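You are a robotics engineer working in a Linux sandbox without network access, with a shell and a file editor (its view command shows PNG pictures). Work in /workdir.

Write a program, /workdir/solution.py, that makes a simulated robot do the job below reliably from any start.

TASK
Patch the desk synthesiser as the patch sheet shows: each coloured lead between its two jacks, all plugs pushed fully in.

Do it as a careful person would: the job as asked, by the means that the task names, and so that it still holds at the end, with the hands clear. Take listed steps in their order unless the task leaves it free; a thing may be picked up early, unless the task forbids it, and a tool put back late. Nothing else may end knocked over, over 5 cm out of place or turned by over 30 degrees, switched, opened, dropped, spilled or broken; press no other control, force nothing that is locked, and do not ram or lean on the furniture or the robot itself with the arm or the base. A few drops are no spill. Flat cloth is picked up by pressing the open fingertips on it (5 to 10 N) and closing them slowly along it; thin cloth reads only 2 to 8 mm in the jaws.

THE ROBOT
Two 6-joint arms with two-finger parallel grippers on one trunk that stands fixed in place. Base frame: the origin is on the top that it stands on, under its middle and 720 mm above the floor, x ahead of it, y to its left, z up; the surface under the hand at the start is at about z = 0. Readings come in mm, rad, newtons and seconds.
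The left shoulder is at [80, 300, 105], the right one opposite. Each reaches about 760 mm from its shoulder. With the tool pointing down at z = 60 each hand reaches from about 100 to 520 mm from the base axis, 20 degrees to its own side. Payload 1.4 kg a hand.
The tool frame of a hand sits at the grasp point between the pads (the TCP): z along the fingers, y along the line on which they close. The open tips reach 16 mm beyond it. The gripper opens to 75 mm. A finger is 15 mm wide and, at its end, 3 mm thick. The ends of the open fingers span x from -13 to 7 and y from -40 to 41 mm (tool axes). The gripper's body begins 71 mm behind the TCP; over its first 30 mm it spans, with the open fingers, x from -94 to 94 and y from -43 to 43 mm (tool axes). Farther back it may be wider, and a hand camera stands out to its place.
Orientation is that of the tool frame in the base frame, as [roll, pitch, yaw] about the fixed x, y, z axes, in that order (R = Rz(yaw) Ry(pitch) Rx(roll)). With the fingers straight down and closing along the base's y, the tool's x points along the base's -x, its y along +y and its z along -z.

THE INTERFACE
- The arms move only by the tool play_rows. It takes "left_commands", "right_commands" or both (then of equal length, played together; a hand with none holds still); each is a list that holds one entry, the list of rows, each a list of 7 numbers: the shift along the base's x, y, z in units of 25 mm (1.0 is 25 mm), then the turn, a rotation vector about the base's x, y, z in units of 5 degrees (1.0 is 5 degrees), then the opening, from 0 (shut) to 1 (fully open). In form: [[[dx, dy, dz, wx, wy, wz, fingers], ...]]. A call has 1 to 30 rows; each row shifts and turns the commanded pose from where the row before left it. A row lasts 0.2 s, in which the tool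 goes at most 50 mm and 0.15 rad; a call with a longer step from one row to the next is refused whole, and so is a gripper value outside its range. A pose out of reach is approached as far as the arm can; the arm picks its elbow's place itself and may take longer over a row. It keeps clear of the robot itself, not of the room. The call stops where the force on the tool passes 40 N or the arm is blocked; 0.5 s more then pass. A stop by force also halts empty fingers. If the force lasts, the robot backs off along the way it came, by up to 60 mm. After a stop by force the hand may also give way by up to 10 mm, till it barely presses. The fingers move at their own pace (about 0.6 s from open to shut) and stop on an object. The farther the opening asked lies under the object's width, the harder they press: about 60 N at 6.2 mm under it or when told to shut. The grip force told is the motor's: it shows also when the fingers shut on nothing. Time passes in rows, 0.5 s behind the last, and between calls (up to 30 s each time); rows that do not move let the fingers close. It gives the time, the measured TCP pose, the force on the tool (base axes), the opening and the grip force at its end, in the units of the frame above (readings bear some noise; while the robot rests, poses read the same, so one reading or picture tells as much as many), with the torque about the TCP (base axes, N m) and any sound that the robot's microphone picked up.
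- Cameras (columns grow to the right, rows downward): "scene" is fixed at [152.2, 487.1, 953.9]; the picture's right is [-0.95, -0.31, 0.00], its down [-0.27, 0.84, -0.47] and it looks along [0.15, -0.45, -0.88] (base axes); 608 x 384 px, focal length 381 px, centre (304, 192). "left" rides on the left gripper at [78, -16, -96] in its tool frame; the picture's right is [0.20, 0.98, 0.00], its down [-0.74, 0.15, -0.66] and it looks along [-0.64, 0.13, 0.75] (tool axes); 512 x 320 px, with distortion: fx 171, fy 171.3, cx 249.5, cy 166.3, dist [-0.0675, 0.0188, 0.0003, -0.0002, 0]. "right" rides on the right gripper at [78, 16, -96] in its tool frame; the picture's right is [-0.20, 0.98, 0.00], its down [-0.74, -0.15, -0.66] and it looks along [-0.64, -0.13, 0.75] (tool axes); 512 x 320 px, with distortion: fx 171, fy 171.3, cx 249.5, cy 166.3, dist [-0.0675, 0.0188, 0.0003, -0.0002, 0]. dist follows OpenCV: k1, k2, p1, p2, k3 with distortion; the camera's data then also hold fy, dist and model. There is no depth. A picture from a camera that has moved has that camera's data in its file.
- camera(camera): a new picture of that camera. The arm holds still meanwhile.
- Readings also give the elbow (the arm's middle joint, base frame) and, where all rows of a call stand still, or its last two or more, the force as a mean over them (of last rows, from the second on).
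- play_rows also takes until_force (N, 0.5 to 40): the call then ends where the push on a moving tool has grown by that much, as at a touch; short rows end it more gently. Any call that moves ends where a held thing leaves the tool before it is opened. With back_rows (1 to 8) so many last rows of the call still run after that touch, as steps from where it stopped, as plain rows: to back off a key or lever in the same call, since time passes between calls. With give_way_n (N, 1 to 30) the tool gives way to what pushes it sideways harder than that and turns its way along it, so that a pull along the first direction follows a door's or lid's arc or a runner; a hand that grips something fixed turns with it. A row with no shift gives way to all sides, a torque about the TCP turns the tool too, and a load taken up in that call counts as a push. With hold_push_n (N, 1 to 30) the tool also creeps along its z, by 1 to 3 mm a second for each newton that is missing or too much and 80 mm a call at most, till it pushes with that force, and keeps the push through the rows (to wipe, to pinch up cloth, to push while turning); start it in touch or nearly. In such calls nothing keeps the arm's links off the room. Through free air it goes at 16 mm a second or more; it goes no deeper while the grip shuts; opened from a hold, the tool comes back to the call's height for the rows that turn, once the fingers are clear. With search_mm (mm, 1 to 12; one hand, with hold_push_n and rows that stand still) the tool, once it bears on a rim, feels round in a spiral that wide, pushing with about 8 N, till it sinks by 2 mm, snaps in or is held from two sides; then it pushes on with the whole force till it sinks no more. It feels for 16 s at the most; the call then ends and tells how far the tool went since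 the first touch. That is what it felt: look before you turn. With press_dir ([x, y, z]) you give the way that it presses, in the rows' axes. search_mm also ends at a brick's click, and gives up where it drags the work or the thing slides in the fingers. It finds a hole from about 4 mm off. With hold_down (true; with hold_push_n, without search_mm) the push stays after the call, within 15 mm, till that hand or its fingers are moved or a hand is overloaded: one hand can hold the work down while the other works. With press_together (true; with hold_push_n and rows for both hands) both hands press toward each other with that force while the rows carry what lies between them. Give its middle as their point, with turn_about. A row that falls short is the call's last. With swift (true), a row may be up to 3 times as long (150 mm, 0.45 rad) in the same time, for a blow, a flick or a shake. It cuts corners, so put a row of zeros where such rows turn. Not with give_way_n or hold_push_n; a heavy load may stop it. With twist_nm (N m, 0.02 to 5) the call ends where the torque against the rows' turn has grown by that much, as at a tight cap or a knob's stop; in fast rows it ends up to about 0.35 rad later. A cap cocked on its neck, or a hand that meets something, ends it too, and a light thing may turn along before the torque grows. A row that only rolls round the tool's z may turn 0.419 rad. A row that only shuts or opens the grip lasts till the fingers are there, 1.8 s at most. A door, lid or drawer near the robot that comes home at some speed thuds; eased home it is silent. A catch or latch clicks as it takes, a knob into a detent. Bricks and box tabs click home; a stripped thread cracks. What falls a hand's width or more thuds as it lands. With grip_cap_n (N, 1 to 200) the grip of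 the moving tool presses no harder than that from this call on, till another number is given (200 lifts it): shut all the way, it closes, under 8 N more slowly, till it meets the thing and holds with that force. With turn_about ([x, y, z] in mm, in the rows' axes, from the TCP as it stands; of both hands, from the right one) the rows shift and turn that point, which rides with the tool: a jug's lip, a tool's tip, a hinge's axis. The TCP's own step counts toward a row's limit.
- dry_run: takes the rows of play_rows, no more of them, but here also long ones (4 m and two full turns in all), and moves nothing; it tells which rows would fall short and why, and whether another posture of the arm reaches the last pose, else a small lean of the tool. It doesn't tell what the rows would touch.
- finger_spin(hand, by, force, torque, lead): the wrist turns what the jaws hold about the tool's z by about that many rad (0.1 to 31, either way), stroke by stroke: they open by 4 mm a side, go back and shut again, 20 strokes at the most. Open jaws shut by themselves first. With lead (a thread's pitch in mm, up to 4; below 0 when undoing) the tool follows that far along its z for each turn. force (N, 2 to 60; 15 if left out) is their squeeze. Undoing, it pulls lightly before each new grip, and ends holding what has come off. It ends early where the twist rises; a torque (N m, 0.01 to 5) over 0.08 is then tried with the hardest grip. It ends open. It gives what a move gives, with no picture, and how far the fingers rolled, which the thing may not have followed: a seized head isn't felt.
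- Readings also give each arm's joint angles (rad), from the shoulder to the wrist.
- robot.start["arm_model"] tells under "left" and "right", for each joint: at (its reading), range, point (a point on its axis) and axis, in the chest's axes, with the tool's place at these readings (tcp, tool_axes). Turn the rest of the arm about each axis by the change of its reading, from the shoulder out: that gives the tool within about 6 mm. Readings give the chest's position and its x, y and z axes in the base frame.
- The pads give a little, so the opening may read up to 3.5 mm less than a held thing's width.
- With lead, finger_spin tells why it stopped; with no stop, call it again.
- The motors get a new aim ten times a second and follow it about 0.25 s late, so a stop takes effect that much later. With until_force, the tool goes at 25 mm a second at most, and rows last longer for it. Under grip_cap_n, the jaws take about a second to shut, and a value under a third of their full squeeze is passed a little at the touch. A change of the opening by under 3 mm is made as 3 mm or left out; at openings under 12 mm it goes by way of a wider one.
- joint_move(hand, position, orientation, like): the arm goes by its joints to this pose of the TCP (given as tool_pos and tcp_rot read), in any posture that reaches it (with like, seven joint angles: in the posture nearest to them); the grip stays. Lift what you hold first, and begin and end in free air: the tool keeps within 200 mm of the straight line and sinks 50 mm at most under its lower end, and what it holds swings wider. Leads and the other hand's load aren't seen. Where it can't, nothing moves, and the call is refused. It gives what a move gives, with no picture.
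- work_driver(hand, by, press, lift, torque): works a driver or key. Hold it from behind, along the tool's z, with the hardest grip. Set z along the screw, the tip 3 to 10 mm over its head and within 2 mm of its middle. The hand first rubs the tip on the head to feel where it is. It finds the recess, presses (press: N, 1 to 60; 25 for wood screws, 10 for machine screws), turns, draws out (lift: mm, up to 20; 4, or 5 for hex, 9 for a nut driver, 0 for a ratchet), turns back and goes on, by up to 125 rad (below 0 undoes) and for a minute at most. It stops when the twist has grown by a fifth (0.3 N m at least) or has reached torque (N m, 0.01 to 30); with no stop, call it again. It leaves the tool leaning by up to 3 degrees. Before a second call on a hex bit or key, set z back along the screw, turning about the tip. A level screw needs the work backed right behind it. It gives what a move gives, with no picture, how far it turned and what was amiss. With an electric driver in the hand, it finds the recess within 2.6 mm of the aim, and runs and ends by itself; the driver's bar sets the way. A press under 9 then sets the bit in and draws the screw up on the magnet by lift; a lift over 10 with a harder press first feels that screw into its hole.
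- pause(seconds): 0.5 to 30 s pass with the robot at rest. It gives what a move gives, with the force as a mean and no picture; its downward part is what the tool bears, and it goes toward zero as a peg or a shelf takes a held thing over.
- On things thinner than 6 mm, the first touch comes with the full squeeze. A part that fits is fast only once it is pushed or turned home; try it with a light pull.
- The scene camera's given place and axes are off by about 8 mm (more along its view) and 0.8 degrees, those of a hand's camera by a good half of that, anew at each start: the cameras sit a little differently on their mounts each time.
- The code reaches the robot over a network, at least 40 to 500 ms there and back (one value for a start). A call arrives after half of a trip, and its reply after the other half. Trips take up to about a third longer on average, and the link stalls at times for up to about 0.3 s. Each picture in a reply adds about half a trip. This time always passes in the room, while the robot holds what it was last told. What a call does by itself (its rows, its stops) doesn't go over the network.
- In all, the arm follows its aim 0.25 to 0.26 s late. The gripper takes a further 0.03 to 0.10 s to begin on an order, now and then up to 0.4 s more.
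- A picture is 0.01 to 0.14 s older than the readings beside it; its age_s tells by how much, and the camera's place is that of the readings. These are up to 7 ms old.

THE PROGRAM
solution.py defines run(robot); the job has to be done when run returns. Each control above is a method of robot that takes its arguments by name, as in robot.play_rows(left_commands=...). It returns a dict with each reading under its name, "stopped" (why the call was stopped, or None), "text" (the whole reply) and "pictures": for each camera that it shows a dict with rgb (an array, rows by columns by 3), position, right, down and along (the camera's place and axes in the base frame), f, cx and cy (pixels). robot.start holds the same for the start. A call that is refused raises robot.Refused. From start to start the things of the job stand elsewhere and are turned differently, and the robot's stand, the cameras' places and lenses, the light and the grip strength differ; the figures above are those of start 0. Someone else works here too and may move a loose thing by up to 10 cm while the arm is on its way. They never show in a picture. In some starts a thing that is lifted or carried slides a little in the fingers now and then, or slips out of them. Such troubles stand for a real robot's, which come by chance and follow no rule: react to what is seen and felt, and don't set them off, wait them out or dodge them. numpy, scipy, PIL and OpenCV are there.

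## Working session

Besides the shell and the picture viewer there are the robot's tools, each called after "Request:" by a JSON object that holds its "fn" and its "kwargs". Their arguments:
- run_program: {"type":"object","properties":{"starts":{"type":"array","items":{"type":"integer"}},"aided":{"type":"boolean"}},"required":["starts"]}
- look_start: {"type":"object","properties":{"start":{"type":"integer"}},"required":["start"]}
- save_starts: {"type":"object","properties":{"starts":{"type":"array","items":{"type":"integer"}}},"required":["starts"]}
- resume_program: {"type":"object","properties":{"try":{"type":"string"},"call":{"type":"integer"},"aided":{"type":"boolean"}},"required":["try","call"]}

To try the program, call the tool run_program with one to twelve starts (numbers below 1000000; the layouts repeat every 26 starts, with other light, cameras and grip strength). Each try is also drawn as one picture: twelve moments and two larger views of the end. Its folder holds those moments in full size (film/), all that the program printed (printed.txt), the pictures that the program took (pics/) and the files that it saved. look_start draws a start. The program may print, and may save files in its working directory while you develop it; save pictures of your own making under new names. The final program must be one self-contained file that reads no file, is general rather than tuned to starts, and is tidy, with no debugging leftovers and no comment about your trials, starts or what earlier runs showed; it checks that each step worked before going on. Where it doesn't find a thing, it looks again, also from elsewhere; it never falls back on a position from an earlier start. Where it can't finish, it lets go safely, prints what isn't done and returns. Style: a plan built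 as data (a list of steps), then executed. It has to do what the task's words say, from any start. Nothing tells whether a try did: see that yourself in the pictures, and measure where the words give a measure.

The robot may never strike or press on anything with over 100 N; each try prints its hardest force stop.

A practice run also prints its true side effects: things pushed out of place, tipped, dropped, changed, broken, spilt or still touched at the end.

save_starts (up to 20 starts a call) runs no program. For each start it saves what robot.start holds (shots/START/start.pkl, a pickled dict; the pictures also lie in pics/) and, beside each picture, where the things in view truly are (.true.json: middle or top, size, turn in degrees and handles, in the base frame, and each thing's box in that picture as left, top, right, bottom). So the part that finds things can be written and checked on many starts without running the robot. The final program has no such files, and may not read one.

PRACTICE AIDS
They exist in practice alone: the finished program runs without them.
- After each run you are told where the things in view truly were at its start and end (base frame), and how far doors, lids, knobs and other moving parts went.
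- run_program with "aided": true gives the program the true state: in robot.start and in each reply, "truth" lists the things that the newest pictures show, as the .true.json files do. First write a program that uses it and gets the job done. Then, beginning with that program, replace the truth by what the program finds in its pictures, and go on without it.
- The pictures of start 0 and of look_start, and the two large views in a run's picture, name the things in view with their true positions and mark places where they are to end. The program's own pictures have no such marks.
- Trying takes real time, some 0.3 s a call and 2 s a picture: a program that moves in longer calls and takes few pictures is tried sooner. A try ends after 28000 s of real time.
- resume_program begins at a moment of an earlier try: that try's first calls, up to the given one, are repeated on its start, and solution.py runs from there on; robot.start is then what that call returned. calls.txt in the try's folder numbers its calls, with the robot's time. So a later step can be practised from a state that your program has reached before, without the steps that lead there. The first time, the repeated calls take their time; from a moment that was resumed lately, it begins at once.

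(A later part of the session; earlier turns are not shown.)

```bash
cd /workdir; cat src/80_job.py
```

```text
# ---------------------------------------------------------------- handling the leads

# For each lean of the fingers (degrees), how far (mm) the plug's middle lies ahead of the TCP.
# The first two keep the fingers off the panel when the plug is home; with the others it is only moved elsewhere.
GRIP_AHEAD = {28: 8.0, 21: 9.5, 12: 3.5, 2: 0.5}
LEAN, INSERTING_LEANS = 28, (28, 21)
PANEL_OPENING = 24.0
HOVER, CARRY_HEIGHT = 55.0, 105.0
SURE_SCORE = 0.8
POKES = 6
SLIDING_WAY = np.array([1, 0, 0.22])  # how a plug mostly shifts in the fingers, in its own frame
WORK_HALF_WIDTH = 400.0              # farther from the panel's middle, other things may stand on the desk
CORD_BEND, CORD_SPAN = 150.0, 300.0  # from a plug to the bend of its cord, and to its other plug at the most
CORD_REACH = 420.0                   # from a plug in its jack, along the slack cord, to the other plug at the most
HOME_WITHIN, UNSNAPPED = 2.0, 6.0    # how far (mm) a plug may seem to stand out, and where it rests before the snap
AWKWARD = 7.0                        # the cost of a grasp from which on it may be better to drag the plug by its cord
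TIME_LIMIT = 3000.0

Grasp = namedtuple("Grasp", "arm flipped lean roll askew opening", defaults=(0, 0, GRIP_OPENING))
Choice = namedtuple("Choice", "cost plug grasp jack", defaults=(None, None, None))
Drag = namedtuple("Drag", "cost plug stretch grasp shift", defaults=(None, None, None, None))


def cheapest(options, surcharge, best):
    """The option that costs least with its surcharge, or the best so far. Surcharges are only worked out as needed."""
    for option in sorted(options, key=lambda option: option.cost):
        if option.cost < best.cost:
            cost = option.cost + surcharge(option, best.cost - option.cost)
            if cost < best.cost:
                best = option._replace(cost=cost)
    return best


def lowest_tip(tool, opening):
    return carry(tool, [fingertip(side, opening) for side in (1, -1)])[:, 2].min()


def grasp_pose(plug, grasp):
    """The hand's pose with its fingertips on the desk, either side of a lying plug or stretch of cord."""
    ahead = 0 if grasp.flipped else GRIP_AHEAD[grasp.lean]
    tool = pose(hand_axes(180 * grasp.flipped + grasp.askew, grasp.lean), (-ahead, 0, 0))
    tool = at_height(tool, -PLUG_RADIUS - lowest_tip(tool, 0))
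    tool = plug.place @ nudge([0, plug.aside, 0, math.radians(grasp.roll), 0, 0]) @ tool
    return moved(tool, (0, 0, -lowest_tip(tool, grasp.opening)))


def usual_hold(lean=LEAN):
    """The place of a plug in the tool frame when all has gone as planned."""
    return inverse(grasp_pose(Plug(None, lying(0, 0, 0)), Grasp(None, False, lean))) @ lying(0, 0, 0)


def between_fingers(held):
    """A plug's place in the tool frame once the flat pads have lined it up."""
    axis = unit(held[:3, 0] * (1, 0, 1))
    across = np.array([0.0, np.sign(held[1, 1]), 0.0])
    return pose(np.column_stack([axis, across, np.cross(axis, across)]), held[:3, 3] * (1, 0, 1))


def alike(plug, other):
    return apart(plug.place, other.place) < 15 and plug.place[:3, 0] @ other.place[:3, 0] > 0.9


def off_centre(view, point):
    """How far (mm) a point on the desk is from the middle of what an arm sees from a pose."""
    return math.dist(carry(view[1], (-20, 0, 100)), point)


def trailing(drag, stiffness=1.0):
    """Where a dragged plug comes to rest: behind the hand on a limp cord, carried sideways more on a stiff one."""
    start, held_at = drag.plug.place[:3, 3], drag.stretch.place[:3, 3]
    point, span = start, math.dist(start, held_at)
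    for hand in held_at + np.outer(np.linspace(0, 1, 9), drag.shift):
        point = hand + min(span, math.dist(point, hand)) * unit(point - hand)
    point = point + stiffness * min(45 / span, 0.7) * (start + drag.shift - point)
    return lying(*point[:2], heading_of(point - held_at - drag.shift))


class Job(Bench):
    """Finds the plugs, and takes them to their jacks."""

    def __init__(self, robot):
        super().__init__(robot)
        self.loose = []     # the plugs seen on the desk
        self.tried = []     # places and grasps of earlier picks
        self.poked = {}     # jack: the colour that was last aimed at it
        self.firm = set()   # jacks whose plug snapped, or went no farther
        self.home = {}      # jack: how far its plug seemed to stand out when it was found to be fully in
        self.drags = Counter()
        self.troubled = False

    @property
    def late(self):
        return max(arm.clock for arm in self.arms) > TIME_LIMIT

    # Finding plugs.

    def viewpoints(self):
        """Poses that show the desk: round the synthesiser, and last toward the other arm's foot."""
        spots = ((-10, 320, 0), (110, 330, 0), (-80, 130, 0), (-90, 300, 35), (-170, 130, 0), (20, 360, 40), (-150, 220, -40))
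        for arm in self.arms:
            for frame, x, y, heading in [(self.panel, *spot) for spot in spots] + [(np.eye(4), 220, -60, -95)]:
                for lean, height in ((10, 140), (22, 140), (30, 120)):
                    goal = frame @ hand_pose(x, arm.outward * y, height, arm.outward * heading, lean)
                    if arm.reaches(goal) and self.clearance(goal, FULL_OPENING) > 20:
                        yield arm, goal
                        break

    def is_loose(self, plug, eye):
        """False for what only seems a loose plug: one in its jack, or something on the case or out of its cord's reach."""
        sight, tether = unit(plug.place[:3, 3] - eye), self.tether(plug.colour)
        for jack, colour in self.seated.items():
            offset = (self.panel @ jack_place(jack, PIN_LENGTH))[:3, 3] - eye
            if colour == plug.colour and np.linalg.norm(np.cross(offset, sight)) < 14:
                return False
        return (self.room_at(np.linspace(plug.place[:3, 3], eye, 40)) > -2
                and (tether is None or math.dist(tether, plug.place[:3, 3]) < CORD_REACH + 60))

    def loose_count(self, colour):
        return 2 - list(self.seated.values()).count(colour)

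    def sure_plugs(self, colour):
        return [plug for plug in self.loose if plug.colour == colour and plug.score > SURE_SCORE]

    def doubt_plugs(self):
        """Keeps the places of the loose plugs only as hints of where to look."""
        self.loose = [plug._replace(score=0) for plug in self.loose]

    def spot_plugs(self, arm, colours, reach=300):
        """Looks from where the hand is, and updates what is known of the loose plugs. Gives the picture and its plugs.

        Far out, among other things, a plug has to show more clearly.
        """
        sighting = arm.look()
        picture = PlugPicture(sighting)
        found = [plug._replace(score=plug.score - 0.08 * (self.sideways(plug.place) > WORK_HALF_WIDTH))
                 for plug in picture.find(colours, arm.tool[:3, 3], reach) if self.is_loose(plug, picture.eye)]
        note('plugs',found=[tuple(p) for p in found],camera=sighting.camera,panel=self.panel,seated=dict(self.seated))
        dbg(arm.side,'sees',*['%s%.2f/%.2f%+d(%d,%d,%d)'%(p.colour[0],p.score,p.clutter,p.aside,*p.place[:2,3],heading_of(p.place[:3,0])) for p in found])
        for colour in colours:
            fresh = [plug for plug in found if plug.colour == colour and plug.score > SURE_SCORE]
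            older = [plug for plug in self.loose if plug.colour == colour
                     and all(apart(plug.place, other.place) > 20 for other in fresh)]
            self.loose = [plug for plug in self.loose if plug.colour != colour] + (fresh + older)[:self.loose_count(colour)]
        return picture, found

    def viewpoints_near(self, point):
        return sorted(self.viewpoints(), key=lambda view: off_centre(view, point))

    def visit(self, arm, goal):
        self.use(arm)
        self.rise(arm, CARRY_HEIGHT)
        arm.fingers = FULL_OPENING
        arm.travel(goal)

    def survey(self):
        """Looks over the desk until both plugs of every colour are known."""
        viewpoints = list(self.viewpoints())
        per_arm = [[view for view in viewpoints if view[0] is arm] for arm in self.arms[::-1]]
        for arm, goal in [view for start in (0, 2) for views in per_arm for view in views[start:start + 2]]:
            if all(sum(plug.colour == colour for plug in self.loose) == 2 for colour in self.patch):
                return
            self.visit(arm, goal)
            self.spot_plugs(arm, self.patch)

    def search(self, colour, jack):
        """Looks for the loose plugs of a colour: where one was last seen, then toward the panel, where cords pull them.

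        An unclear one counts only near the synthesiser, and only after two views have agreed on it or all have failed.
        """
        self.doubt_plugs()
        last = next((plug.place for plug in self.loose if plug.colour == colour), self.panel @ jack_place(jack, -60))[:3, 3]
        front = carry(self.panel, (-90, np.clip(carry(inverse(self.panel), last)[1], -140, 140), 0))
        views, unclear = list(self.viewpoints()), []
        for count in range(len(views)):
            views.sort(key=lambda view: off_centre(view, last + min(count / 3, 1) * (front - last)))
            arm, goal = views.pop(0)
            self.visit(arm, goal)
            _, found = self.spot_plugs(arm, [colour])
            clear = self.sure_plugs(colour)
            found = [plug for plug in found if plug.score <= SURE_SCORE and self.sideways(plug.place) < WORK_HALF_WIDTH
                     and not any(overlap(plug, other) for other in clear)]
            agreed = [plug for plug in found if any(alike(plug, other) for other in unclear) and not self.grasps_tried(plug)]
            if len(clear + agreed) >= (self.loose_count(colour) if count < 4 else 1):
                return clear + agreed
            unclear += found
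        if not unclear:
            raise Trouble(f"no {colour} plug was found")
        return unclear

    # Choosing how to take a plug.

    def jack_roll(self, arm, jack, lean=LEAN):
        """The least roll with which the hand can put a plug into the jack, or None."""
        for roll in (0, 10, -10, 20, -20, 30, -30):
            goals = [self.panel @ jack_place(jack, depth, roll) @ inverse(usual_hold(lean))
                     for depth in (-STAND_OFF, PIN_LENGTH + 25)]
            if arm.reaches(*goals, at_height(goals[0], CARRY_HEIGHT)):
                return roll
        return None

    def jack_for(self, arm, jack):
        """Where an arm takes a plug: to its jack, else to a spare one for the other arm to take over, else None."""
        if self.jack_roll(arm, jack) is not None:
            return jack
        taken = set(self.seated).union(*self.patch.values())
        spares = sorted(set(range(len(JACK_NAMES))) - taken, key=lambda spare: abs(spare - jack))
        return next((spare for spare in spares if all(self.jack_roll(other, spare) is not None for other in self.arms)), None)

    def grasp_gap(self, plug, grasp):
        """How far (mm) the hand stays from other things in a grasp. Minus infinity rules the grasp out."""
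        poses = [moved(grasp_pose(plug, grasp), (0, 0, up)) for up in (0, HOVER)]
        gap = min(self.clearance(tool, grasp.opening) for tool in poses)
        return gap if gap > 3 and grasp.arm.reaches(*poses) else -math.inf

    def crowding(self, choice, _):
        return min(self.grasp_gap(choice.plug, choice.grasp) - 12, 0) ** 2 / 36

    def grasps_tried(self, plug):
        return [grasp for place, grasp in self.tried if apart(place, plug.place) < 15]

    def targets(self, jack):
        """For each arm and lean with which a plug can go straight into a jack: that jack, and what it costs."""
        targets = {}
        for arm, lean in product(self.arms, INSERTING_LEANS):
            target = self.jack_for(arm, jack)
            roll = None if target is None else self.jack_roll(arm, target, lean)
            if roll is not None:
                targets[arm, False, lean] = target, abs(roll) / 25 + 3 * (target != jack) + 0.5 * (lean != LEAN)
        return targets

    def choose(self, plugs, targets, limit=math.inf):
        """The plug and the grasp that promise the least trouble.

        The plug nearer to the case goes first, since the cord would drag it against the case.
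        """
        inner = min(plugs, key=lambda plug: self.case_distance(plug.place[:3, 3]))
        options = []
        for plug in plugs:
            earlier = self.grasps_tried(plug)
            own = 10 * plug.clutter + 20 * max(SURE_SCORE - plug.score, 0) + 2 * len(earlier) + 0.6 * (plug is not inner)
            for arm, flipped, lean, roll in product(self.arms, (False, True), GRIP_AHEAD, (0, 12, -12, 24, -24)):
                grasp = Grasp(arm, flipped, lean, roll)
                target, onward = targets.get((arm, flipped, lean), (None, 4))
                cost = (own + onward + earlier.count(grasp) + (roll / 18) ** 2 + 2 * flipped + (LEAN - lean) / 20
                        - arm.outward * plug.place[1, 3] / 1000)
                options.append(Choice(cost, plug, grasp, target))
        return cheapest(options, self.crowding, Choice(limit))

    # Picking up and laying down.

    def hover(self, plug, grasp):
        """Brings the open hand above a plug or stretch of cord, ready for a grasp."""
        arm, goal = grasp.arm, moved(grasp_pose(plug, grasp), (0, 0, HOVER))
        self.tried.append((plug.place, grasp))
        self.use(arm)
        self.rise(arm, CARRY_HEIGHT)
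        arm.fingers = grasp.opening
        arm.travel(*[each for each in (at_height(goal, CARRY_HEIGHT), goal) if arm.reaches(each)])

    def touch_down(self, arm, goal):
        """Lowers the hand until the desk stops it."""
        arm.shift(moved(goal, (0, 0, 13)))
        if arm.tool[2, 3] - goal[2, 3] < 26:
            arm.note_slack()
            for deeper, lag in ((0, 7), (7, 4), (12, 4)):
                arm.lead_through([arm.reading_for(moved(goal, (0, 0, -deeper))) @ arm.slack], 5)
                if arm.tool[2, 3] - goal[2, 3] + deeper > lag:
                    break
        dbg('touch',lowest_tip(arm.tool,arm.opening),arm.force)
        if lowest_tip(arm.tool, arm.opening) > 6.5:
            raise Trouble(f"something is in the {arm.side} fingers' way")

    def close_on(self, plug, grasp):
        """Sets the fingertips on the desk either side of a plug or cord and closes them. Gives the desk's height there."""
        arm, goal = grasp.arm, grasp_pose(plug, grasp)
        self.touch_down(arm, goal)
        if np.any(np.abs((arm.tool[:3, 3] - goal[:3, 3]) @ plug.place[:3, :2]) > (3, 4)):
            arm.shift(moved(arm.tool, (0, 0, 10)))
            self.touch_down(arm, goal)
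        desk = np.clip(lowest_tip(arm.tool, arm.opening), -2, 2)
        dbg('down',(arm.tool[:3, 3] - goal[:3, 3]) @ plug.place[:3, :3],desk)
        if abs(grasp.roll) > 15:  # the lower fingertip leaves the desk as it closes
            arm.grip(min(17, grasp.opening))
< truncated lines 284-433 >
...] * (1, 1, 0)),
                     next((each for each in lanes if arm.reaches(each)), lane)] + route
        self.carry_by(arm, colour, route, 22)

    def laying_spots(self, here, plug):
        """Places for a held plug at which its cord trails behind it, with the heading that the cord favours."""
        tether = self.tether(plug.colour)
        bend = carry(plug.place, (-CORD_BEND, 0, 0))
        if tether is not None:
            bend = (here + tether) / 2 - CORD_BEND * self.panel[:3, 0]
        elif math.dist(bend[:2], here[:2]) > CORD_BEND:
            bend = here + CORD_BEND * unit(bend - here)
        own_y = carry(inverse(self.panel), here)[1]
        spots = []
        for x, y in product(range(-190, 111, 30), range(-330, 331, 30)):
            point = carry(self.panel, (x, y, PLUG_RADIUS))
            if (self.case_distance(point) > 65 and math.dist(point[:2], bend[:2]) > 0.6 * CORD_BEND
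                    and (x < -60 or y * own_y > CASE_HALF_WIDTH ** 2)
                    and (tether is None or math.dist(point, tether) < CORD_SPAN)):
                natural = heading_of(point - bend)
                for turn in (0, 25, -25, 50, -50, 80, -80):
                    cost = (abs(turn) / 25 + (wrap(natural + turn) / 55) ** 2 + math.dist(point, here) / 150
                            + sum(apart(place, pose(None, point)) < 40 for place, _ in self.tried))
                    spots.append((cost, lying(*point[:2], natural + turn), lying(*point[:2], natural)))
        return sorted(spots, key=lambda spot: spot[0])

    def lay_down(self, arm, plug, held, jack):
        """Lays a held plug on a clear spot from which a hand can take it straight to its jack."""
        takers = [Grasp(other, False, LEAN) for other in self.arms if self.jack_for(other, jack) is not None]
        usable = []
        for cost, place, natural in self.laying_spots((arm.tool @ held)[:3, 3], plug):
            tool = place @ inverse(held)
            if len(usable) == 12 or cost > 12:
                break
            if self.clearance(tool, GRIP_OPENING) > 10 and arm.reaches(tool, at_height(tool, CARRY_HEIGHT)) and any(
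                    all(self.grasp_gap(Plug(plug.colour, each), grasp) > 15 for each in (place, natural)) for grasp in takers):
                usable.append((cost, place, tool))
        if not usable:
            raise Trouble(f"there is no spot to lay the {plug.colour} plug down")
        self.carry_to(arm, plug.colour, usable[0][2])
        picture = PlugPicture(arm.look())
        _, place, tool = min(usable, key=lambda spot: spot[0] + 30 * picture.leads(carry(spot[1], PLUG_ROOM)).mean())
        dbg('lay',place[:2,3],heading_of(place[:3,0]))
        arm.travel(at_height(tool, CARRY_HEIGHT), moved(tool, (0, 0, 25)), step=20)
        arm.shift(moved(tool, (0, 0, -1)))
        arm.grip(GRIP_OPENING)
        arm.travel(moved(tool, (0, 0, HOVER)), step=15)
        self.loose.insert(0, Plug(plug.colour, place))

    # Inserting.

    def check_hold(self, arm, colour, held, picture):
        """The plug's place in the fingers as the picture shows it, or None where it has slid too far."""
        place = arm.tool @ held
        upward = np.cross(unit(place[:3, 3] - picture.eye), place[:3, 1])
        (up, aside), score = picture.fit(colour, lambda values: moved(place, values @ [upward, place[:3, 1]]),
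                                         np.zeros(2), (1.5, 1), np.array([3, 0.7]), rear_only=True)
        fitted = held @ pose(None, up * SLIDING_WAY / (upward @ place[:3, :3] @ SLIDING_WAY))
        dbg('hold',np.array([up,aside]),score,arm.opening)
        note('hold',held=held,fit=fitted,mount=arm.mount,tool=arm.tool,colour=colour)
        return fitted if score > 0.7 and abs(up) < 4.5 and abs(aside) < 2 else None

    def release(self, insertion):
        """Eases off, opens and lifts the fingers clear of the plug."""
        arm = insertion.arm
        insertion.ease()
        arm.grip(PANEL_OPENING)
        arm.travel(insertion.clear_of(arm.tool), at_height(insertion.goal(-STAND_OFF), CARRY_HEIGHT), step=15)

    def insert(self, arm, colour, held, jack):
        """Takes the held plug to its jack and pushes it in. Tells whether it got in."""
        lean = min(INSERTING_LEANS, key=lambda lean: np.linalg.norm(usual_hold(lean)[:3, 0] - held[:3, 0]))
        roll = self.jack_roll(arm, jack, lean)
        if roll is None:
            return False
        insertion = Insertion(arm, held, jack, roll, self.panel)
        self.carry_to(arm, colour, insertion.goal(-STAND_OFF))
        _, insertion.panel = self.sight_panel(arm)
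        above = at_height(insertion.goal(-STAND_OFF), CARRY_HEIGHT)
        arm.travel(*[above] * (apart(above, arm.tool) > 15), insertion.goal(-STAND_OFF), step=15)
        sighting, insertion.panel = self.sight_panel(arm)
        insertion.held = self.check_hold(arm, colour, held, PlugPicture(sighting))
        while insertion.held is not None and arm.holds_plug and len(insertion.misses) < POKES:
            self.poked[jack] = self.seated[jack] = colour
            snapped = insertion.steer(likeliest_hole(insertion.misses)) and insertion.poke()
            if not snapped:
                _, panel = self.sight_panel(arm)
                dbg('stuck',insertion.tip(panel),insertion.force)
                if insertion.tip(panel)[0] < 5:
                    insertion.back_off(panel)
                    del self.seated[jack]
                    _, insertion.panel = self.sight_panel(arm)
                    continue
            if insertion.push_home(18, 21, snapped=snapped):
                self.firm.add(jack)
            self.release(insertion)
            return True
        if not arm.holds_plug:
            raise Trouble(f"the {colour} plug slipped out of the fingers")
        return False

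    def vacate(self, jack):
        self.seated.pop(jack, None)
        self.firm.discard(jack)
        self.home.pop(jack, None)

    def grip_in_jack(self, arm, jack, out):
        """Grips the plug that stands so far (mm) out of a jack."""
        self.look_at_jack(arm, jack, 0)
        insertion = Insertion(arm, usual_hold(), jack, self.jack_roll(arm, jack) or 0, self.sight_panel(arm)[1])
        arm.travel(insertion.clear_of(insertion.goal(PIN_LENGTH - out)), step=15)
        _, insertion.panel = self.sight_panel(arm)
        for _ in range(2):
            arm.shift(insertion.goal(PIN_LENGTH - out))
        arm.grip(0)
        arm.note_slack()
        _, insertion.panel = self.sight_panel(arm)
        insertion.held = between_fingers(inverse(arm.tool) @ insertion.panel @ jack_place(jack, PIN_LENGTH - out))
        dbg('gripped',arm.opening,insertion.held[:3,3],usual_hold()[:3,3])
        if not arm.holds_plug:
            if arm.opening < 9:
                self.vacate(jack)
                self.poked.pop(jack, None)
            self.release(insertion)
            raise Trouble(f"the fingers found no plug in {JACK_NAMES[jack]}")
        return insertion

    def reseat(self, jack, out):
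        """Pushes home a plug that stands out of its jack. One that is past the snap needs less force."""
        insertion = self.grip_in_jack(self.arm_for(jack), jack, out)
        insertion.push_home(*(15, 18, 21, 24)[:1 if jack in self.firm and out < UNSNAPPED - 1.5 else 4])
        self.firm.add(jack)
        self.release(insertion)

    def replug(self, old, out, jack):
        """Takes a plug out of a jack and puts it into the same or another one."""
        arm, colour = self.arm_for(jack), self.seated[old]
        insertion = self.grip_in_jack(arm, old, out)
        if not insertion.pull_out():
            self.release(insertion)
            raise Trouble(f"the plug didn't come out of {JACK_NAMES[old]}")
        self.vacate(old)
        self.poked.pop(old, None)
        if not self.insert(arm, colour, insertion.held, jack):
            self.lay_down(arm, Plug(colour, arm.tool @ insertion.held), insertion.held, jack)

    # Checking.

    def arm_for(self, jack):
        arms = [arm for arm in self.arms if self.jack_roll(arm, jack) is not None]
        if not arms:
            raise Trouble(f"no hand reaches {JACK_NAMES[jack]}")
        return max(arms, key=lambda arm: arm.outward * carry(self.panel, jack_point(jack))[1])

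    def look_at_jack(self, arm, jack, aside):
        """Brings the hand above the jack, or so far (mm) to the arm's own side of that."""
        self.use(arm)
        self.rise(arm, CARRY_HEIGHT)
        place = jack_place(jack, -STAND_OFF, self.jack_roll(arm, jack) or 0, (arm.outward * aside, 0))
        goal = at_height(self.panel @ place @ inverse(usual_hold()), CARRY_HEIGHT)
        arm.fingers = PANEL_OPENING
        if apart(goal, arm.tool) > 10 and arm.reaches(goal):
            arm.travel(goal)

    def seating(self, picture, panel, jack):
        """How far (mm) the jack's plug stands out: infinite if it is gone, None if the picture doesn't tell."""
        colour = self.seated[jack]

        def placing(values):
            return panel @ jack_place(jack, PIN_LENGTH - values[0], 0, (values[1], 0))

        fits = [picture.fit(colour, placing, np.array([out, 0.0]), (3, 1), np.array([10, 1])) for out in (0, 8)]
        values, score = max(fits, key=lambda fit: fit[1])
        dbg('seating',jack,values,score)
        if score > 0.78 and abs(values[1]) < 3:
            return values[0]
        body = carry(placing((0, 0)), patch_of(range(-13, 0), range(-4, 5), 0))
        return math.inf if picture.sample(picture.maps[colour], body, 1).mean() < 0.15 else None

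    def inspect(self, arm, jacks):
        """What one picture from where the hand is tells of the jacks' plugs."""
        sighting, panel = self.sight_panel(arm)
        picture = PlugPicture(sighting)
        return [self.seating(picture, panel, jack) for jack in jacks]

    def stands_out(self, jack):
        """How far (mm) a jack's plug stands out, infinite if it is gone. Looks from more sides where needed."""
        arm = self.busy if self.jack_roll(self.busy, jack) is not None else self.arm_for(jack)
        verdicts = []
        for aside in (0, 40, -30):
            self.look_at_jack(arm, jack, aside)
            verdicts += self.inspect(arm, [jack])
            if verdicts[-1] not in (None, math.inf):
                return verdicts[-1]
        return math.inf if verdicts.count(math.inf) > 1 else 0 if jack in self.firm else UNSNAPPED

    def check_all(self):
        """Looks along the panel and forgets that a plug is home where it doesn't look so."""
        for first in range(0, len(JACK_NAMES), 3):
            jacks = [jack for jack in range(first, first + 3) if jack in self.home]
            if jacks:
                arm = self.arm_for(first + 1)
                self.look_at_jack(arm, first + 1, 0)
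                for jack, out in zip(jacks, self.inspect(arm, jacks)):
                    allowed = max(HOME_WITHIN, self.home[jack] + 0.7)
                    if (out is None or out > allowed) and self.stands_out(jack) > allowed:
                        del self.home[jack]

    # Putting it together.

    def fetch(self, colour, jack):
        """Takes a plug off the desk and puts it into a jack, or else moves it to where it is easier to take.

        A plug that lies before the panel goes first, since its cord would push it under the others.
        """
        plugs = [plug for plug in self.sure_plugs(colour) if len(self.grasps_tried(plug)) < 3] or self.search(colour, jack)
        plugs = [plug for plug in plugs if plug.score > SURE_SCORE and self.before_panel(plug.place)
                 and len(self.grasps_tried(plug)) < 3] or plugs
        cost, plug, grasp, target = self.choose(plugs, self.targets(jack))
        clearest = max(plugs, key=lambda plug: plug.score - 0.05 * len(self.grasps_tried(plug)))
        if cost > AWKWARD + self.drags[colour] and self.drag(plug or clearest, jack, cost):
            return
        if plug is None:
            raise Trouble(f"no hand can take the {colour} plug")
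        dbg('take',colour,plug.place[:2,3],heading_of(plug.place[:3,0]),grasp.arm.side,grasp[1:],cost,target)
        held = self.pick(plug, grasp)
        if held is not None:
            self.lift(grasp.arm, plug)
            if target is None or not self.insert(grasp.arm, colour, held, target):
                self.lay_down(grasp.arm, plug, held, jack)

    def connect(self, colour, jack):
        """Looks and acts in turn until a plug of the colour is seen to be home in the jack."""
        self.seated.update({other: colour for other in self.poked if self.poked[other] == colour
                            and (other == jack or other not in self.patch[colour])})
        pushes = 0
        for _ in range(8):
            spares = [other for other in self.seated if self.seated[other] == colour and other not in self.patch[colour]]
            now = next((other for other in [jack] + spares if other in self.seated), None)
            out = math.inf if now is None else self.stands_out(now)
            if now == jack and out <= HOME_WITHIN + min(pushes, 1):
                self.home[jack] = out
                return
            if self.late:
                break
            if now is None:
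                self.fetch(colour, jack)
            elif out == math.inf:
                self.vacate(now)
            elif now == jack and pushes < 2:
                pushes += 1
                self.reseat(jack, out)
            else:
                pushes = 0
                self.replug(now, out, jack)
        raise Trouble(f"the {colour} plug didn't go into {JACK_NAMES[jack]}")

    def let_go(self):
        """After a trouble: stops pressing, sets down what a hand carries, opens it and lifts it."""
        self.troubled = False
        for arm in self.arms:
            arm.relax()
            low = at_height(arm.tool, 25)
            if arm.holds_plug and arm.tool[2, 3] > 60 and self.clearance(low, GRIP_OPENING) > 5 and arm.reaches(low):
                arm.travel(low, step=15)
            if arm.fingers < PANEL_OPENING:
                arm.grip(PANEL_OPENING)
            self.rise(arm, CARRY_HEIGHT)
            arm.aim = arm.reading

    def connections(self):
        """The colours and jacks in a good order: leads that lie near the panel and uncovered first."""
        def rank(colour):
            plugs = [plug for plug in self.loose if plug.colour == colour]
            return min((10 * max(plug.clutter - 0.15, 0) + (2 - len(plugs)) / 4
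                        + math.dist(plug.place[:3, 3], carry(self.panel, (-100, 0, 0))) / 500 for plug in plugs), default=3)

        order = []
        for colour in sorted(self.patch, key=rank):
            side = sum(carry(inverse(self.panel), plug.place[:3, 3])[1] for plug in self.loose if plug.colour == colour)
            order += [(colour, jack) for jack in sorted(self.patch[colour], reverse=bool(side < 0))]
        return [(colour, jack) for colour, jack in order if jack not in self.home]
```

```bash
cd /workdir; sed -n 282,436p src/80_job.py
```

```text
        if abs(grasp.roll) > 15:  # the lower fingertip leaves the desk as it closes
            arm.grip(min(17, grasp.opening))
            arm.lead_through([moved(arm.aim, (0, 0, -4))], 5)
        arm.grip(0)
        return desk

    def forget(self, plug):
        """Drops a plug from those known to lie on the desk."""
        self.loose = [other for other in self.loose if other.colour != plug.colour or apart(other.place, plug.place) > 9]

    def pick(self, plug, grasp):
        """Takes a plug off the desk. Gives its place in the tool frame, or None if it doesn't lie as thought."""
        arm = grasp.arm
        self.hover(plug, grasp)
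        picture, found = self.spot_plugs(arm, [plug.colour], 130)
        near = min((other for other in found if alike(plug, other)), default=None,
                   key=lambda other: other.clutter - other.score)
        if near is None:
            self.forget(plug)
        if near is None or near.clutter > max(plug.clutter + 0.2, 0.5) or self.grasp_gap(near, grasp) < 0:
            return None
        height = self.close_on(near, grasp) + 1  # the closing pads lift the plug a little
        self.forget(near)
        self.doubt_plugs()
        if not arm.holds_plug:
            raise Trouble(f"the fingers closed to {arm.opening} mm, not on the {plug.colour} plug")
        sight = near.place[:3, 3] - picture.eye
        return between_fingers(inverse(arm.tool) @ moved(near.place, sight * height / sight[2]))

    def choose_stretch(self, arm, plug, stretches):
        """The stretch of a plug's cord that an arm grips best, with the grasp."""
        options = []
        for stretch in stretches:
            own = 8 * stretch.clutter + apart(stretch.place, plug.place) / 70 + len(self.grasps_tried(stretch))
            options += [Choice(own + lean / 30 + abs(roll) / 20 + abs(askew) / 35, stretch,
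                               Grasp(arm, flipped, lean, roll, askew, CORD_OPENING + abs(askew) / 4))
                        for flipped, lean, roll, askew in product((False, True), GRIP_AHEAD, (0, 20, -20), (0, 25, -25, 50, -50))]
        return cheapest(options, self.crowding, Choice(9))

    def plan_drag(self, plugs, targets, picture, limit):
        """Where to grip a plug's cord and which way to drag it, so that the plug ends where it is easy to take."""
        tether = self.tether(plugs[0].colour)

        def outcome(drag, allowed):
            tool, end = moved(grasp_pose(drag.stretch, drag.grasp), drag.shift), trailing(drag)
            if (apart(end, drag.plug.place) < 20 or self.clearance(tool, GRIP_OPENING) < 10
                    or self.sideways(tool) > max(self.sideways(drag.stretch.place) + 50, WORK_HALF_WIDTH)
                    or tether is not None and math.dist(tool[:3, 3], tether) + apart(tool, end) > CORD_REACH
                    or not drag.grasp.arm.reaches(tool, moved(tool, (0, 0, HOVER)))):
                return math.inf
            swept, clutter = picture.in_the_way(drag.plug.place, end)
            cost = (8 * swept + max(60 - self.case_distance(end[:3, 3]), 0) / 20
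                    + max(200 - drag.grasp.arm.foot_distances(end[:3, 3]).min(), 0) / 30)
            for place in (end, trailing(drag, 0), trailing(drag, 1.4)):
                limit = min(3 * (allowed - cost) + 0.1, 12)
                cost += self.choose([Plug(drag.plug.colour, place, 1, 2 * clutter)], targets, limit).cost / 3
            return cost

        options = []
        for plug, arm in product(plugs, self.arms):
            cost, stretch, grasp, _ = self.choose_stretch(arm, plug, picture.cord_of(plug))
            options += [Drag(cost + 0.5 + length / 100 + abs(turn) / 120, plug, stretch, grasp,
                             -length * about_z(turn) @ stretch.place[:3, 0])
                        for length, turn in product((55, 85, 120), range(-120, 121, 30)) if stretch]
        return cheapest(options, outcome, Drag(limit))

    def sight_cord(self, stretch, grasp):
        """Brings the hand above a stretch of cord and gives it as seen from there. A raised one lies somewhat aside."""
        for _ in range(3):
            self.hover(stretch, grasp)
            picture, ahead = PlugPicture(grasp.arm.look()), stretch.place @ pose(None, (CORD_STEP, 0, 0))
            near = picture.stretch_behind(stretch.colour, ahead, 7)
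            stretch = near if near.score > 0.5 else picture.stretch_behind(stretch.colour, ahead, 26)
            dbg('stretch',stretch.place[:2,3],heading_of(stretch.place[:3,0]),*stretch[2:],stretch is near)
            if stretch.score < 0.5 or self.grasp_gap(stretch, grasp) < 0:
                break
            if stretch is near:
                return stretch
        raise Trouble(f"the {stretch.colour} cord doesn't lie as thought")

    def drag(self, plug, jack, limit):
        """Drags an awkward plug into the open by its cord, if that costs less than the limit. Tells whether it did."""
        self.tried.append((plug.place, None))
        for arm, goal in self.viewpoints_near(carry(plug.place, (-80, 0, 0)))[:4]:
            self.visit(arm, goal)
            picture, found = self.spot_plugs(arm, [plug.colour])
            plugs = [other for other in found if other.score > SURE_SCORE and apart(other.place, plug.place) < 30]
            drag = self.plan_drag(plugs or [plug], self.targets(jack), picture, limit)
            if drag.plug:
                break
        else:
            return False
        _, plug, stretch, grasp, shift = drag
        arm = grasp.arm
        dbg('drag',plug.colour,plug.place[:2,3],heading_of(plug.place[:3,0]),'at',stretch.place[:2,3],heading_of(stretch.place[:3,0]),arm.side,grasp[1:],shift,'to',trailing(drag)[:2,3],heading_of(trailing(drag)[:3,0]),drag.cost)
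        self.close_on(self.sight_cord(stretch, grasp), grasp)
        dbg('cord held',arm.opening)
        self.forget(plug)
        self.doubt_plugs()
        self.drags[plug.colour] += 1
        self.loose.insert(0, Plug(plug.colour, trailing(drag)))
        start = moved(arm.tool, (0, 0, 12))
        arm.travel(start, moved(start, shift), step=12)
        arm.grip(GRIP_OPENING)
        arm.travel(moved(start, shift + (0, 0, HOVER - 12)), step=15)
        return True

    def tether(self, colour):
        """Where the cord leaves the colour's other plug, if that is in a jack. Else None."""
        return next((carry(self.panel, jack_point(jack) - (50, 0, 0))
                     for jack, other in self.seated.items() if other == colour), None)

    def carry_by(self, arm, colour, route, step):
        """Carries a plug by way of those poses that the arm reaches, and to the last one in any case."""
        arm.travel(*[goal for goal in route[:-1] if arm.reaches(goal)], route[-1], step=step)
        if not arm.holds_plug:
            raise Trouble(f"the {colour} plug slipped out of the fingers")

    def lift(self, arm, plug):
        """Lifts a plug just taken. A cord that may lie on the case is hoisted until it hangs beside it."""
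        colour, tether, start = plug.colour, self.tether(plug.colour), arm.tool
        slack = -plug.place[:3, 0] if tether is None else unit((tether - start[:3, 3]) * (1, 1, 0))
        lifted = moved(start, (0, 0, 45) + 8 * slack)
        if not arm.reaches(lifted) or self.clearance(lifted, arm.opening) < 10:
            lifted = moved(start, (0, 0, HOVER))
        self.carry_by(arm, colour, [lifted], 12)
        ends = [plug] + [other for other in self.loose if other.colour == colour]
        cord = np.vstack([carry(end.place, np.outer(np.arange(60, 210, 20), (-1, 0, 0))) for end in ends])
        x, y, _ = carry(inverse(self.panel), start[:3, 3])
        if tether is None and x > -20 and self.case_distance(cord).min() < -12:
            y = math.copysign(max(abs(y), CASE_HALF_WIDTH + 80), y)
            dbg('hoist',x,y)
            route = [at_height(lifted, CARRY_HEIGHT), self.panel @ hand_pose(min(x, 90), y, 290, 0, 60),
                     self.panel @ hand_pose(-40, y, 220, 0, 45),
                     self.panel @ hand_pose(-55, y - math.copysign(30, y), CARRY_HEIGHT, 0, LEAN)]
            self.carry_by(arm, colour, [lifted] + [goal for goal in route if arm.reaches(goal)], 18)

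    def carry_to(self, arm, colour, goal):
        """Carries a plug to above a pose, round the case's corner where that is in the way.

        From far back it goes round higher up, so that a cord which runs past the corner isn't drawn under it.
        """
        self.rise(arm, 65)
        start = arm.tool
        here, there = carry(inverse(self.panel), [start[:3, 3], goal[:3, 3]])
        side = CASE_HALF_WIDTH + 50
        route = [at_height(goal, CARRY_HEIGHT)]
        if here[0] > -50 and abs(there[1]) < side:
            lane = pose(goal[:3, :3], carry(self.panel, (-50, np.clip(here[1], -side, side), CARRY_HEIGHT)))
            higher = 0 if self.tether(colour) is None else 100 * ramp(here[0], 60, 140)
            lanes = [moved(lane, (0, 0, up)) @ nudge([0, 0, 0, 0, -up / 350, 0]) for up in (higher, 100)]
            route = [moved(at_height(start, CARRY_HEIGHT), 0.25 * (lane - start)[:3, 3] * (1, 1, 0)),
                     next((each for each in lanes if arm.reaches(each)), lane)] + route
        self.carry_by(arm, colour, route, 22)
```

```bash
cd /workdir; cat src/75_insertion.py src/70_bench.py src/90_run.py
```

```text
# ---------------------------------------------------------------- a held plug at its jack

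PIN_LENGTH, STAND_OFF = 14.0, 12.0
LIGHT_PUSH, LAST_PUSH = 9.0, 13.0
FLEX = 0.3  # mm per N by which the hand gives way unread


def jack_place(jack, depth, roll=0, aside=(0, 0)):
    """The place, in the panel frame, of a plug whose tip is so deep in a jack."""
    return nudge([*(jack_point(jack) + (depth - PLUG_TIP, *aside)), math.radians(roll), 0, 0])


def likeliest_hole(misses):
    """Where to aim next (mm to the left and up), given where the tip was aimed and came to rest in each miss."""
    steps = np.arange(-7, 7.1, 0.5)
    spots = np.stack(np.meshgrid(steps, steps, indexing="ij"), -1)
    odds = (1 + np.sum((spots / (1.4, 2.2)) ** 2, -1)) ** -2
    for miss in misses:
        for spot, doubt in zip(miss, (0.4, 0.08)):
            odds *= doubt + (1 - doubt) * ramp(np.linalg.norm(spots - spot, axis=-1), 1.2, 2.4)
    return spots[np.unravel_index(blur(odds, 2.4).argmax(), odds.shape)]


class Insertion:
    """Aims and pushes a held plug. Depths are those of the pin's tip, counted from the panel's face."""

    def __init__(self, arm, held, jack, roll, panel):
        self.arm, self.held, self.jack, self.roll, self.panel = arm, held, jack, roll, panel
        self.aside = np.zeros(2)
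        self.force, self.free_slack = 0, np.eye(4)
        self.misses = []

    def tip(self, panel=None):
        to_panel = inverse(self.panel if panel is None else panel)
        return carry(to_panel @ self.arm.tool @ self.held, (PLUG_TIP, 0, 0)) - jack_point(self.jack)

    def goal(self, depth):
        return self.panel @ jack_place(self.jack, depth, self.roll, self.aside) @ inverse(self.held)

    def clear_of(self, tool):
        """The hand's pose with the open fingers drawn off the plug."""
        return moved(tool, (self.panel @ jack_place(self.jack, 0, self.roll))[:3, :3] @ (-6, 0, 25))

    def press(self, *stages, downward=0.0):
        """Goes through stages of depth (mm) and push (N), a share of it downward. Tells whether a snap was heard."""
        mouth, way = carry(self.panel, jack_point(self.jack)), self.panel[:3, :3] @ (1, 0, -downward)
        self.force = stages[-1][1]
        heard = self.arm.lead_through([self.arm.pressing(self.goal(depth), force * way, mouth) for depth, force in stages], 10)
        dbg('press',np.array(max(stages,key=lambda s:abs(s[1]))),self.tip(),self.arm.force,heard)
        return "snap" in heard

    def steer(self, aside):
        """Steers the pin to the panel in short steps. Tells whether it got there without being stopped early."""
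        self.aside, self.force = aside, 0
        for depth in (-9, -6, -3, 0.5, 1.5, 1.5):
            tip = self.tip()
            if depth < 1 or tip[0] < -0.5 or math.dist(tip[1:], aside) > 1.2:
                self.arm.shift(self.goal(depth))
                dbg('aimed',depth,aside,self.tip())
                if depth == -6:
                    self.free_slack = self.arm.note_slack()
                if depth > 1 and self.tip()[0] < -1.2:
                    return False
        return True

    def poke(self):
        """Pushes the pin on from the panel's face. Tells whether it snapped home."""
        self.arm.note_slack()
        return self.press((4, 2), (9, 11), *[(15, 16)] * 3, (12, LIGHT_PUSH))

    def push(self, force):
        depth = self.tip()[0]
        return self.press(*[(depth + 2, force)] * 3, (depth, LIGHT_PUSH), downward=0.2)

    def push_home(self, *forces, snapped=False):
        """Pushes harder and harder until the plug snaps or the synthesiser gives way; after a snap, on to the stop."""
        for force in forces:
            if not snapped and self.tip()[0] < PIN_LENGTH + FLEX * LIGHT_PUSH + 6:
                snapped = self.push(force)
        if snapped:
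            self.push(LAST_PUSH)
        return snapped

    def pull_out(self):
        """Pulls harder and harder until the plug is out. Tells whether it came."""
        for force in (8, 12, 16):
            depth = self.tip()[0]
            self.press(*[(depth - 4, -force)] * 2, (depth - 4, -4))
            if self.tip()[0] < 3:
                self.press((-STAND_OFF, 0))
                return True
        return False

    def ease(self, *depths):
        """Takes the force off without moving the plug, then draws back to the given depths."""
        self.press((self.tip()[0] - FLEX * self.force, 0), *((depth, 0) for depth in depths))

    def back_off(self, panel):
        """After a miss. The tip on the panel tells where along the line of sight the plug sits in the fingers."""
        sight = self.held[:3, 3] - self.arm.mount[:3, 3]
        inward = (inverse(panel) @ self.arm.tool)[0, :3]
        tip = self.tip(panel)
        self.held = moved(self.held, -(tip[0] + 0.5) * sight / (inward @ sight))
        self.misses.append(np.array([self.aside, tip[1:]]) + (self.tip(panel) - tip)[1:])
        self.arm.slack = self.free_slack
        self.ease(-11)
# ---------------------------------------------------------------- getting to know the bench

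@lru_cache(None)
def hand_points(opening):
    """Points on and between the fingers, on the gripper's body and on the camera (tool frame)."""
    fingers = [(x, side * (opening / 2 + 3 + 9 * part), 16 - 76 * part) for part in np.linspace(0, 1, 7)
               for x in np.linspace(-4 - 46 * part, 7 + 20 * part, 3) for side in (1, 0, -1)]
    body = [(x, y, z) for x in (-70, -20, 30) for y in (-43, 0, 43) for z in (-64, -105)]
    camera = [(x, y, -100) for x in (60, 92) for y in (-26, 0, 26)]
    return np.array(fingers + body + camera)


def box_distance(points, low, high):
    beyond = np.maximum(np.array(low) - points, points - np.array(high))
    return np.linalg.norm(np.maximum(beyond, 0), axis=-1) + np.minimum(beyond.max(-1), 0)


def way_aside(arm):
    return [hand_pose(x, arm.outward * y, z, arm.outward * heading, 35)
            for x, y, z, heading in ((320, 330, 200, 0), (280, 470, 260, 40), (170, 550, 300, 70))]


class Bench:
    """The two arms, where the synthesiser and the sheet stand, and what the sheet asks for."""

    def __init__(self, robot):
        self.arms = [Arm(robot, side) for side in ("left", "right")]
        self.panel = pose(None, (335, 0, 0))
        self.sheet = None
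        self.patch = {}
        self.seated = {}    # jack: the colour thought to be in it
        self.high_views = []
        self.busy = None

    def case_distance(self, points):
        return box_distance(carry(inverse(self.panel), points), (-2, -CASE_HALF_WIDTH, -50),
                            (CASE_DEPTH, CASE_HALF_WIDTH, CASE_HEIGHT))

    def sideways(self, place):
        """How far (mm) a place is to either side of the panel's middle."""
        return abs(carry(inverse(self.panel), place[:3, 3])[1])

    def before_panel(self, place):
        x, y, _ = carry(inverse(self.panel), place[:3, 3])
        return -140 < x < 0 and abs(y) < CASE_HALF_WIDTH + 30

    def room_at(self, points):
        """How far (mm) the points stay from the synthesiser and the sheet."""
        sheet = usual_sheet(self.panel) if self.sheet is None else self.sheet
        return min(self.case_distance(points).min(),
                   box_distance(carry(inverse(sheet), points), (-5, -215, -220), (150, 215, 115)).min())

    def clearance(self, tool, opening):
        """How far (mm) the hand stays from the synthesiser, the plugs in it and the sheet."""
        points = carry(tool, hand_points(opening))
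        local = carry(inverse(self.panel), points)
        return min([self.room_at(points)]
                   + [box_distance(local - jack_point(jack), (-35, -5, -50), (0, 5, 6)).min() for jack in self.seated])

    def rise(self, arm, height):
        """Lifts the hand. It turns and draws toward the middle of its reach only as far as the joints need."""
        tool = arm.tool
        if tool[2, 3] < height - 10:
            heading = heading_of(tool[:3, 1]) - 90
            turned = [at_height(tool, height)] + [hand_pose(*tool[:2, 3], height, heading * part, 28) for part in (1, 0.5, 0)]
            inward = unit((340 - tool[0, 3], arm.outward * 300 - tool[1, 3], 0))
            choices = [moved(choice, pull * inward) for pull in (0, 20, 50, 120) for choice in turned]
            arm.travel(next((choice for choice in choices if arm.reaches(choice)), choices[-1]))

    def park(self, arm):
        """Swings an arm aside, so far that the other hand has room beside its foot."""
        if apart(arm.tool, way_aside(arm)[-1]) > 40:
            self.rise(arm, 130)
            arm.travel(*way_aside(arm))

    def use(self, arm):
        """Gets the other arm out of the way, and this one out of its parking place."""
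        self.park(next(other for other in self.arms if other is not arm))
        if apart(arm.tool, way_aside(arm)[-1]) < 40:
            arm.travel(*way_aside(arm)[-2::-1])
        self.busy = arm

    def measure_fingers(self, arm):
        """Looks at the fingertips against the wall, which tells how the camera sits on the hand."""
        self.use(arm)
        for opening, y, z, heading in ((75, 260, 290, -5), (45, 190, 290, -10), (75, 300, 330, 0), (60, 200, 340, 10)):
            arm.fingers = opening
            arm.travel(hand_pose(390, arm.outward * y, z, arm.outward * heading, 76))
            sighting = arm.look()
            note('tips',opening=arm.opening)
            self.high_views.append((arm, sighting))
            for side in (1, -1):
                pixel = find_fingertip(sighting.view, arm.told_mount, side, arm.opening)
                if pixel is not None:
                    arm.tips.append((sighting.view, fingertip(side, arm.opening), pixel))
            if len(arm.tips) >= 4:
                return
        raise Trouble(f"the {arm.side} fingertips don't show")

    def find_panel(self, arm):
        """Searches for the panel from well above and before it. Gives the sighting and the fit."""
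        for x, y, heading in ((240, 110, 0), (220, 20, 0), (270, 170, -15), (190, 110, 0)):
            arm.travel(hand_pose(x, arm.outward * y, 140, arm.outward * heading, 45))
            sighting = arm.look()
            fit = search_print(PANEL, sighting.view, sighting.camera, self.panel, 120, 20, 9)
            if fit:
                return sighting, fit
        raise Trouble("the synthesiser's panel wasn't found")

    def measure_arm(self, arm):
        """Looks at the panel from several sides and learns from that how the arm's readings are off."""
        self.use(arm)
        arm.fingers, arm.fits, out = 30, [], arm.outward
        sighting, fit = self.find_panel(arm)
        views = [(-60, out * 150, 90, 0, 28), (-70, out * 220, 110, -out * 30, 28), (-70, out * 60, 110, out * 22, 22),
                 (-60, -out * 30, 80, 0, 35), (-100, out * 100, 110, 0, 40), (-50, out * 90, 120, -out * 15, 30)]
        while True:
            if fit:
                arm.fits.append((sighting.joints, fit))
                note('cal',fit=tuple(fit))
                self.panel, misfit = calibrate(self.arms, self.panel)
                dbg(arm.side,'cal',fit.support,misfit,twist_of(self.panel)*[1,1,1,57.3,57.3,57.3])
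                if misfit > 7:
                    raise Trouble("the views of the panel disagree")
            goals = [self.panel @ hand_pose(*view) for view in views]
            usable = [index for index, goal in enumerate(goals) if arm.reaches(goal)]
            if len(arm.fits) == 5 or not usable:
                break
            arm.travel(goals[usable[0]])
            del views[usable[0]]
            sighting = arm.look()
            fit = search_print(PANEL, sighting.view, sighting.camera, self.panel, 16, 4, 3)
        if len(arm.fits) < 3:
            raise Trouble(f"the {arm.side} camera saw the panel too seldom")

    def read_sheet(self):
        """Reads the diagram from the views taken so far, then from more places until they agree."""
        readings = []
        places = [(arm, hand_pose(x, arm.outward * y, z, -arm.outward * heading, 70))
                  for x, y, z, heading in ((20, 150, 290, 12), (0, 30, 300, 0), (60, 240, 300, 30), (-50, 100, 250, 5))
                  for arm in self.arms]
        views = list(self.high_views)
        while views or places:
            if views:
                arm, sighting = views.pop(0)
            else:
                arm, place = places.pop(0)
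                if not arm.reaches(self.panel @ place):
                    continue
                self.use(arm)
                self.rise(arm, 150)
                arm.travel(self.panel @ place)
                sighting = arm.look()
            camera = arm.true_pose(sighting.joints) @ arm.mount
            if self.sheet is None:
                fit = search_print(SHEET, sighting.view, camera, usual_sheet(self.panel), 130, 12, 0)
            else:
                fit = search_print(SHEET, sighting.view, camera, self.sheet, 12, 0, 0)
            self.sheet = camera @ inverse(fit.camera) if fit else None
            if fit:
                readings.append(read_diagram(sighting.view, fit.camera))
                dbg('sheet',fit.support,''.join((x or '?')[0] for x in readings[-1]))
                self.patch = agreed_patch(readings)
                if self.patch:
                    return
        raise Trouble("the patch sheet couldn't be read")

    def sight_panel(self, arm):
        """A picture and the panel's pose as this hand sees it from here. Follows a synthesiser that was moved."""
        sighting = arm.look()
        for reach, turn, least_support in ((5, 0, 0.28), (25, 8, 0.28), (120, 20, 0.3), (5, 0, 0.15)):
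            fit = search_print(PANEL, sighting.view, sighting.camera, self.panel, reach, turn, 0, least_support)
            if fit:
                seen = sighting.camera @ inverse(fit.camera)
                note('panel',fit=tuple(fit),camera=sighting.camera)
                if fit.support<0.33 or reach>5: dbg('panel weak',fit.support,reach)
                if apart(seen, self.panel) > 10 or np.linalg.norm(turn_between(seen, self.panel)) > 0.05:
                    dbg('panel moved',twist_of(inverse(self.panel)@seen),fit.support)
                    self.panel = on_desk(seen)
                return sighting, seen
        raise Trouble("the panel doesn't show")
# ---------------------------------------------------------------- the plan

Step = namedtuple("Step", "name action arguments")


def preparing_plan(job):
    plan = [Step(f"park the {arm.side} arm", job.park, (arm,)) for arm in job.arms]
    for arm in job.arms:
        plan += [Step(f"measure the {arm.side} fingers", job.measure_fingers, (arm,)),
                 Step(f"measure the {arm.side} arm", job.measure_arm, (arm,))]
    return plan + [Step("read the sheet", job.read_sheet, ()), Step("look over the desk", job.survey, ())]


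def patching_plan(job):
    """A step for each plug that isn't home yet."""
    return [Step(f"{colour} lead into {JACK_NAMES[jack]}", job.connect, (colour, jack))
            for colour, jack in job.connections()]


def attempt(job, step, tries=3):
    """Carries out a step, letting go and beginning anew after a trouble. Tells whether it worked."""
    for count in range(tries):
        try:
            dbg('STEP',step.name)
            if job.troubled:
                job.let_go()
            step.action(*step.arguments)
            return True
        except Trouble as trouble:
            print(f"{step.name}: {trouble}")
            job.troubled = True
    return False


def run(robot):
    job = Job(robot)
    undone = next(([step] for step in preparing_plan(job) if not attempt(job, step)), [])
    if not undone:
        for _ in range(6):
            for step in patching_plan(job) + [Step("check all plugs", job.check_all, ())]:
                if not job.late:
                    attempt(job, step)
            undone = patching_plan(job)
            if job.late or not undone:
                break
    for arm in job.arms:
        attempt(job, Step(f"clear the {arm.side} hand", job.park, (arm,)))
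    print("Not done: " + "; ".join(step.name for step in undone) if undone else "The synthesiser is patched.")
```

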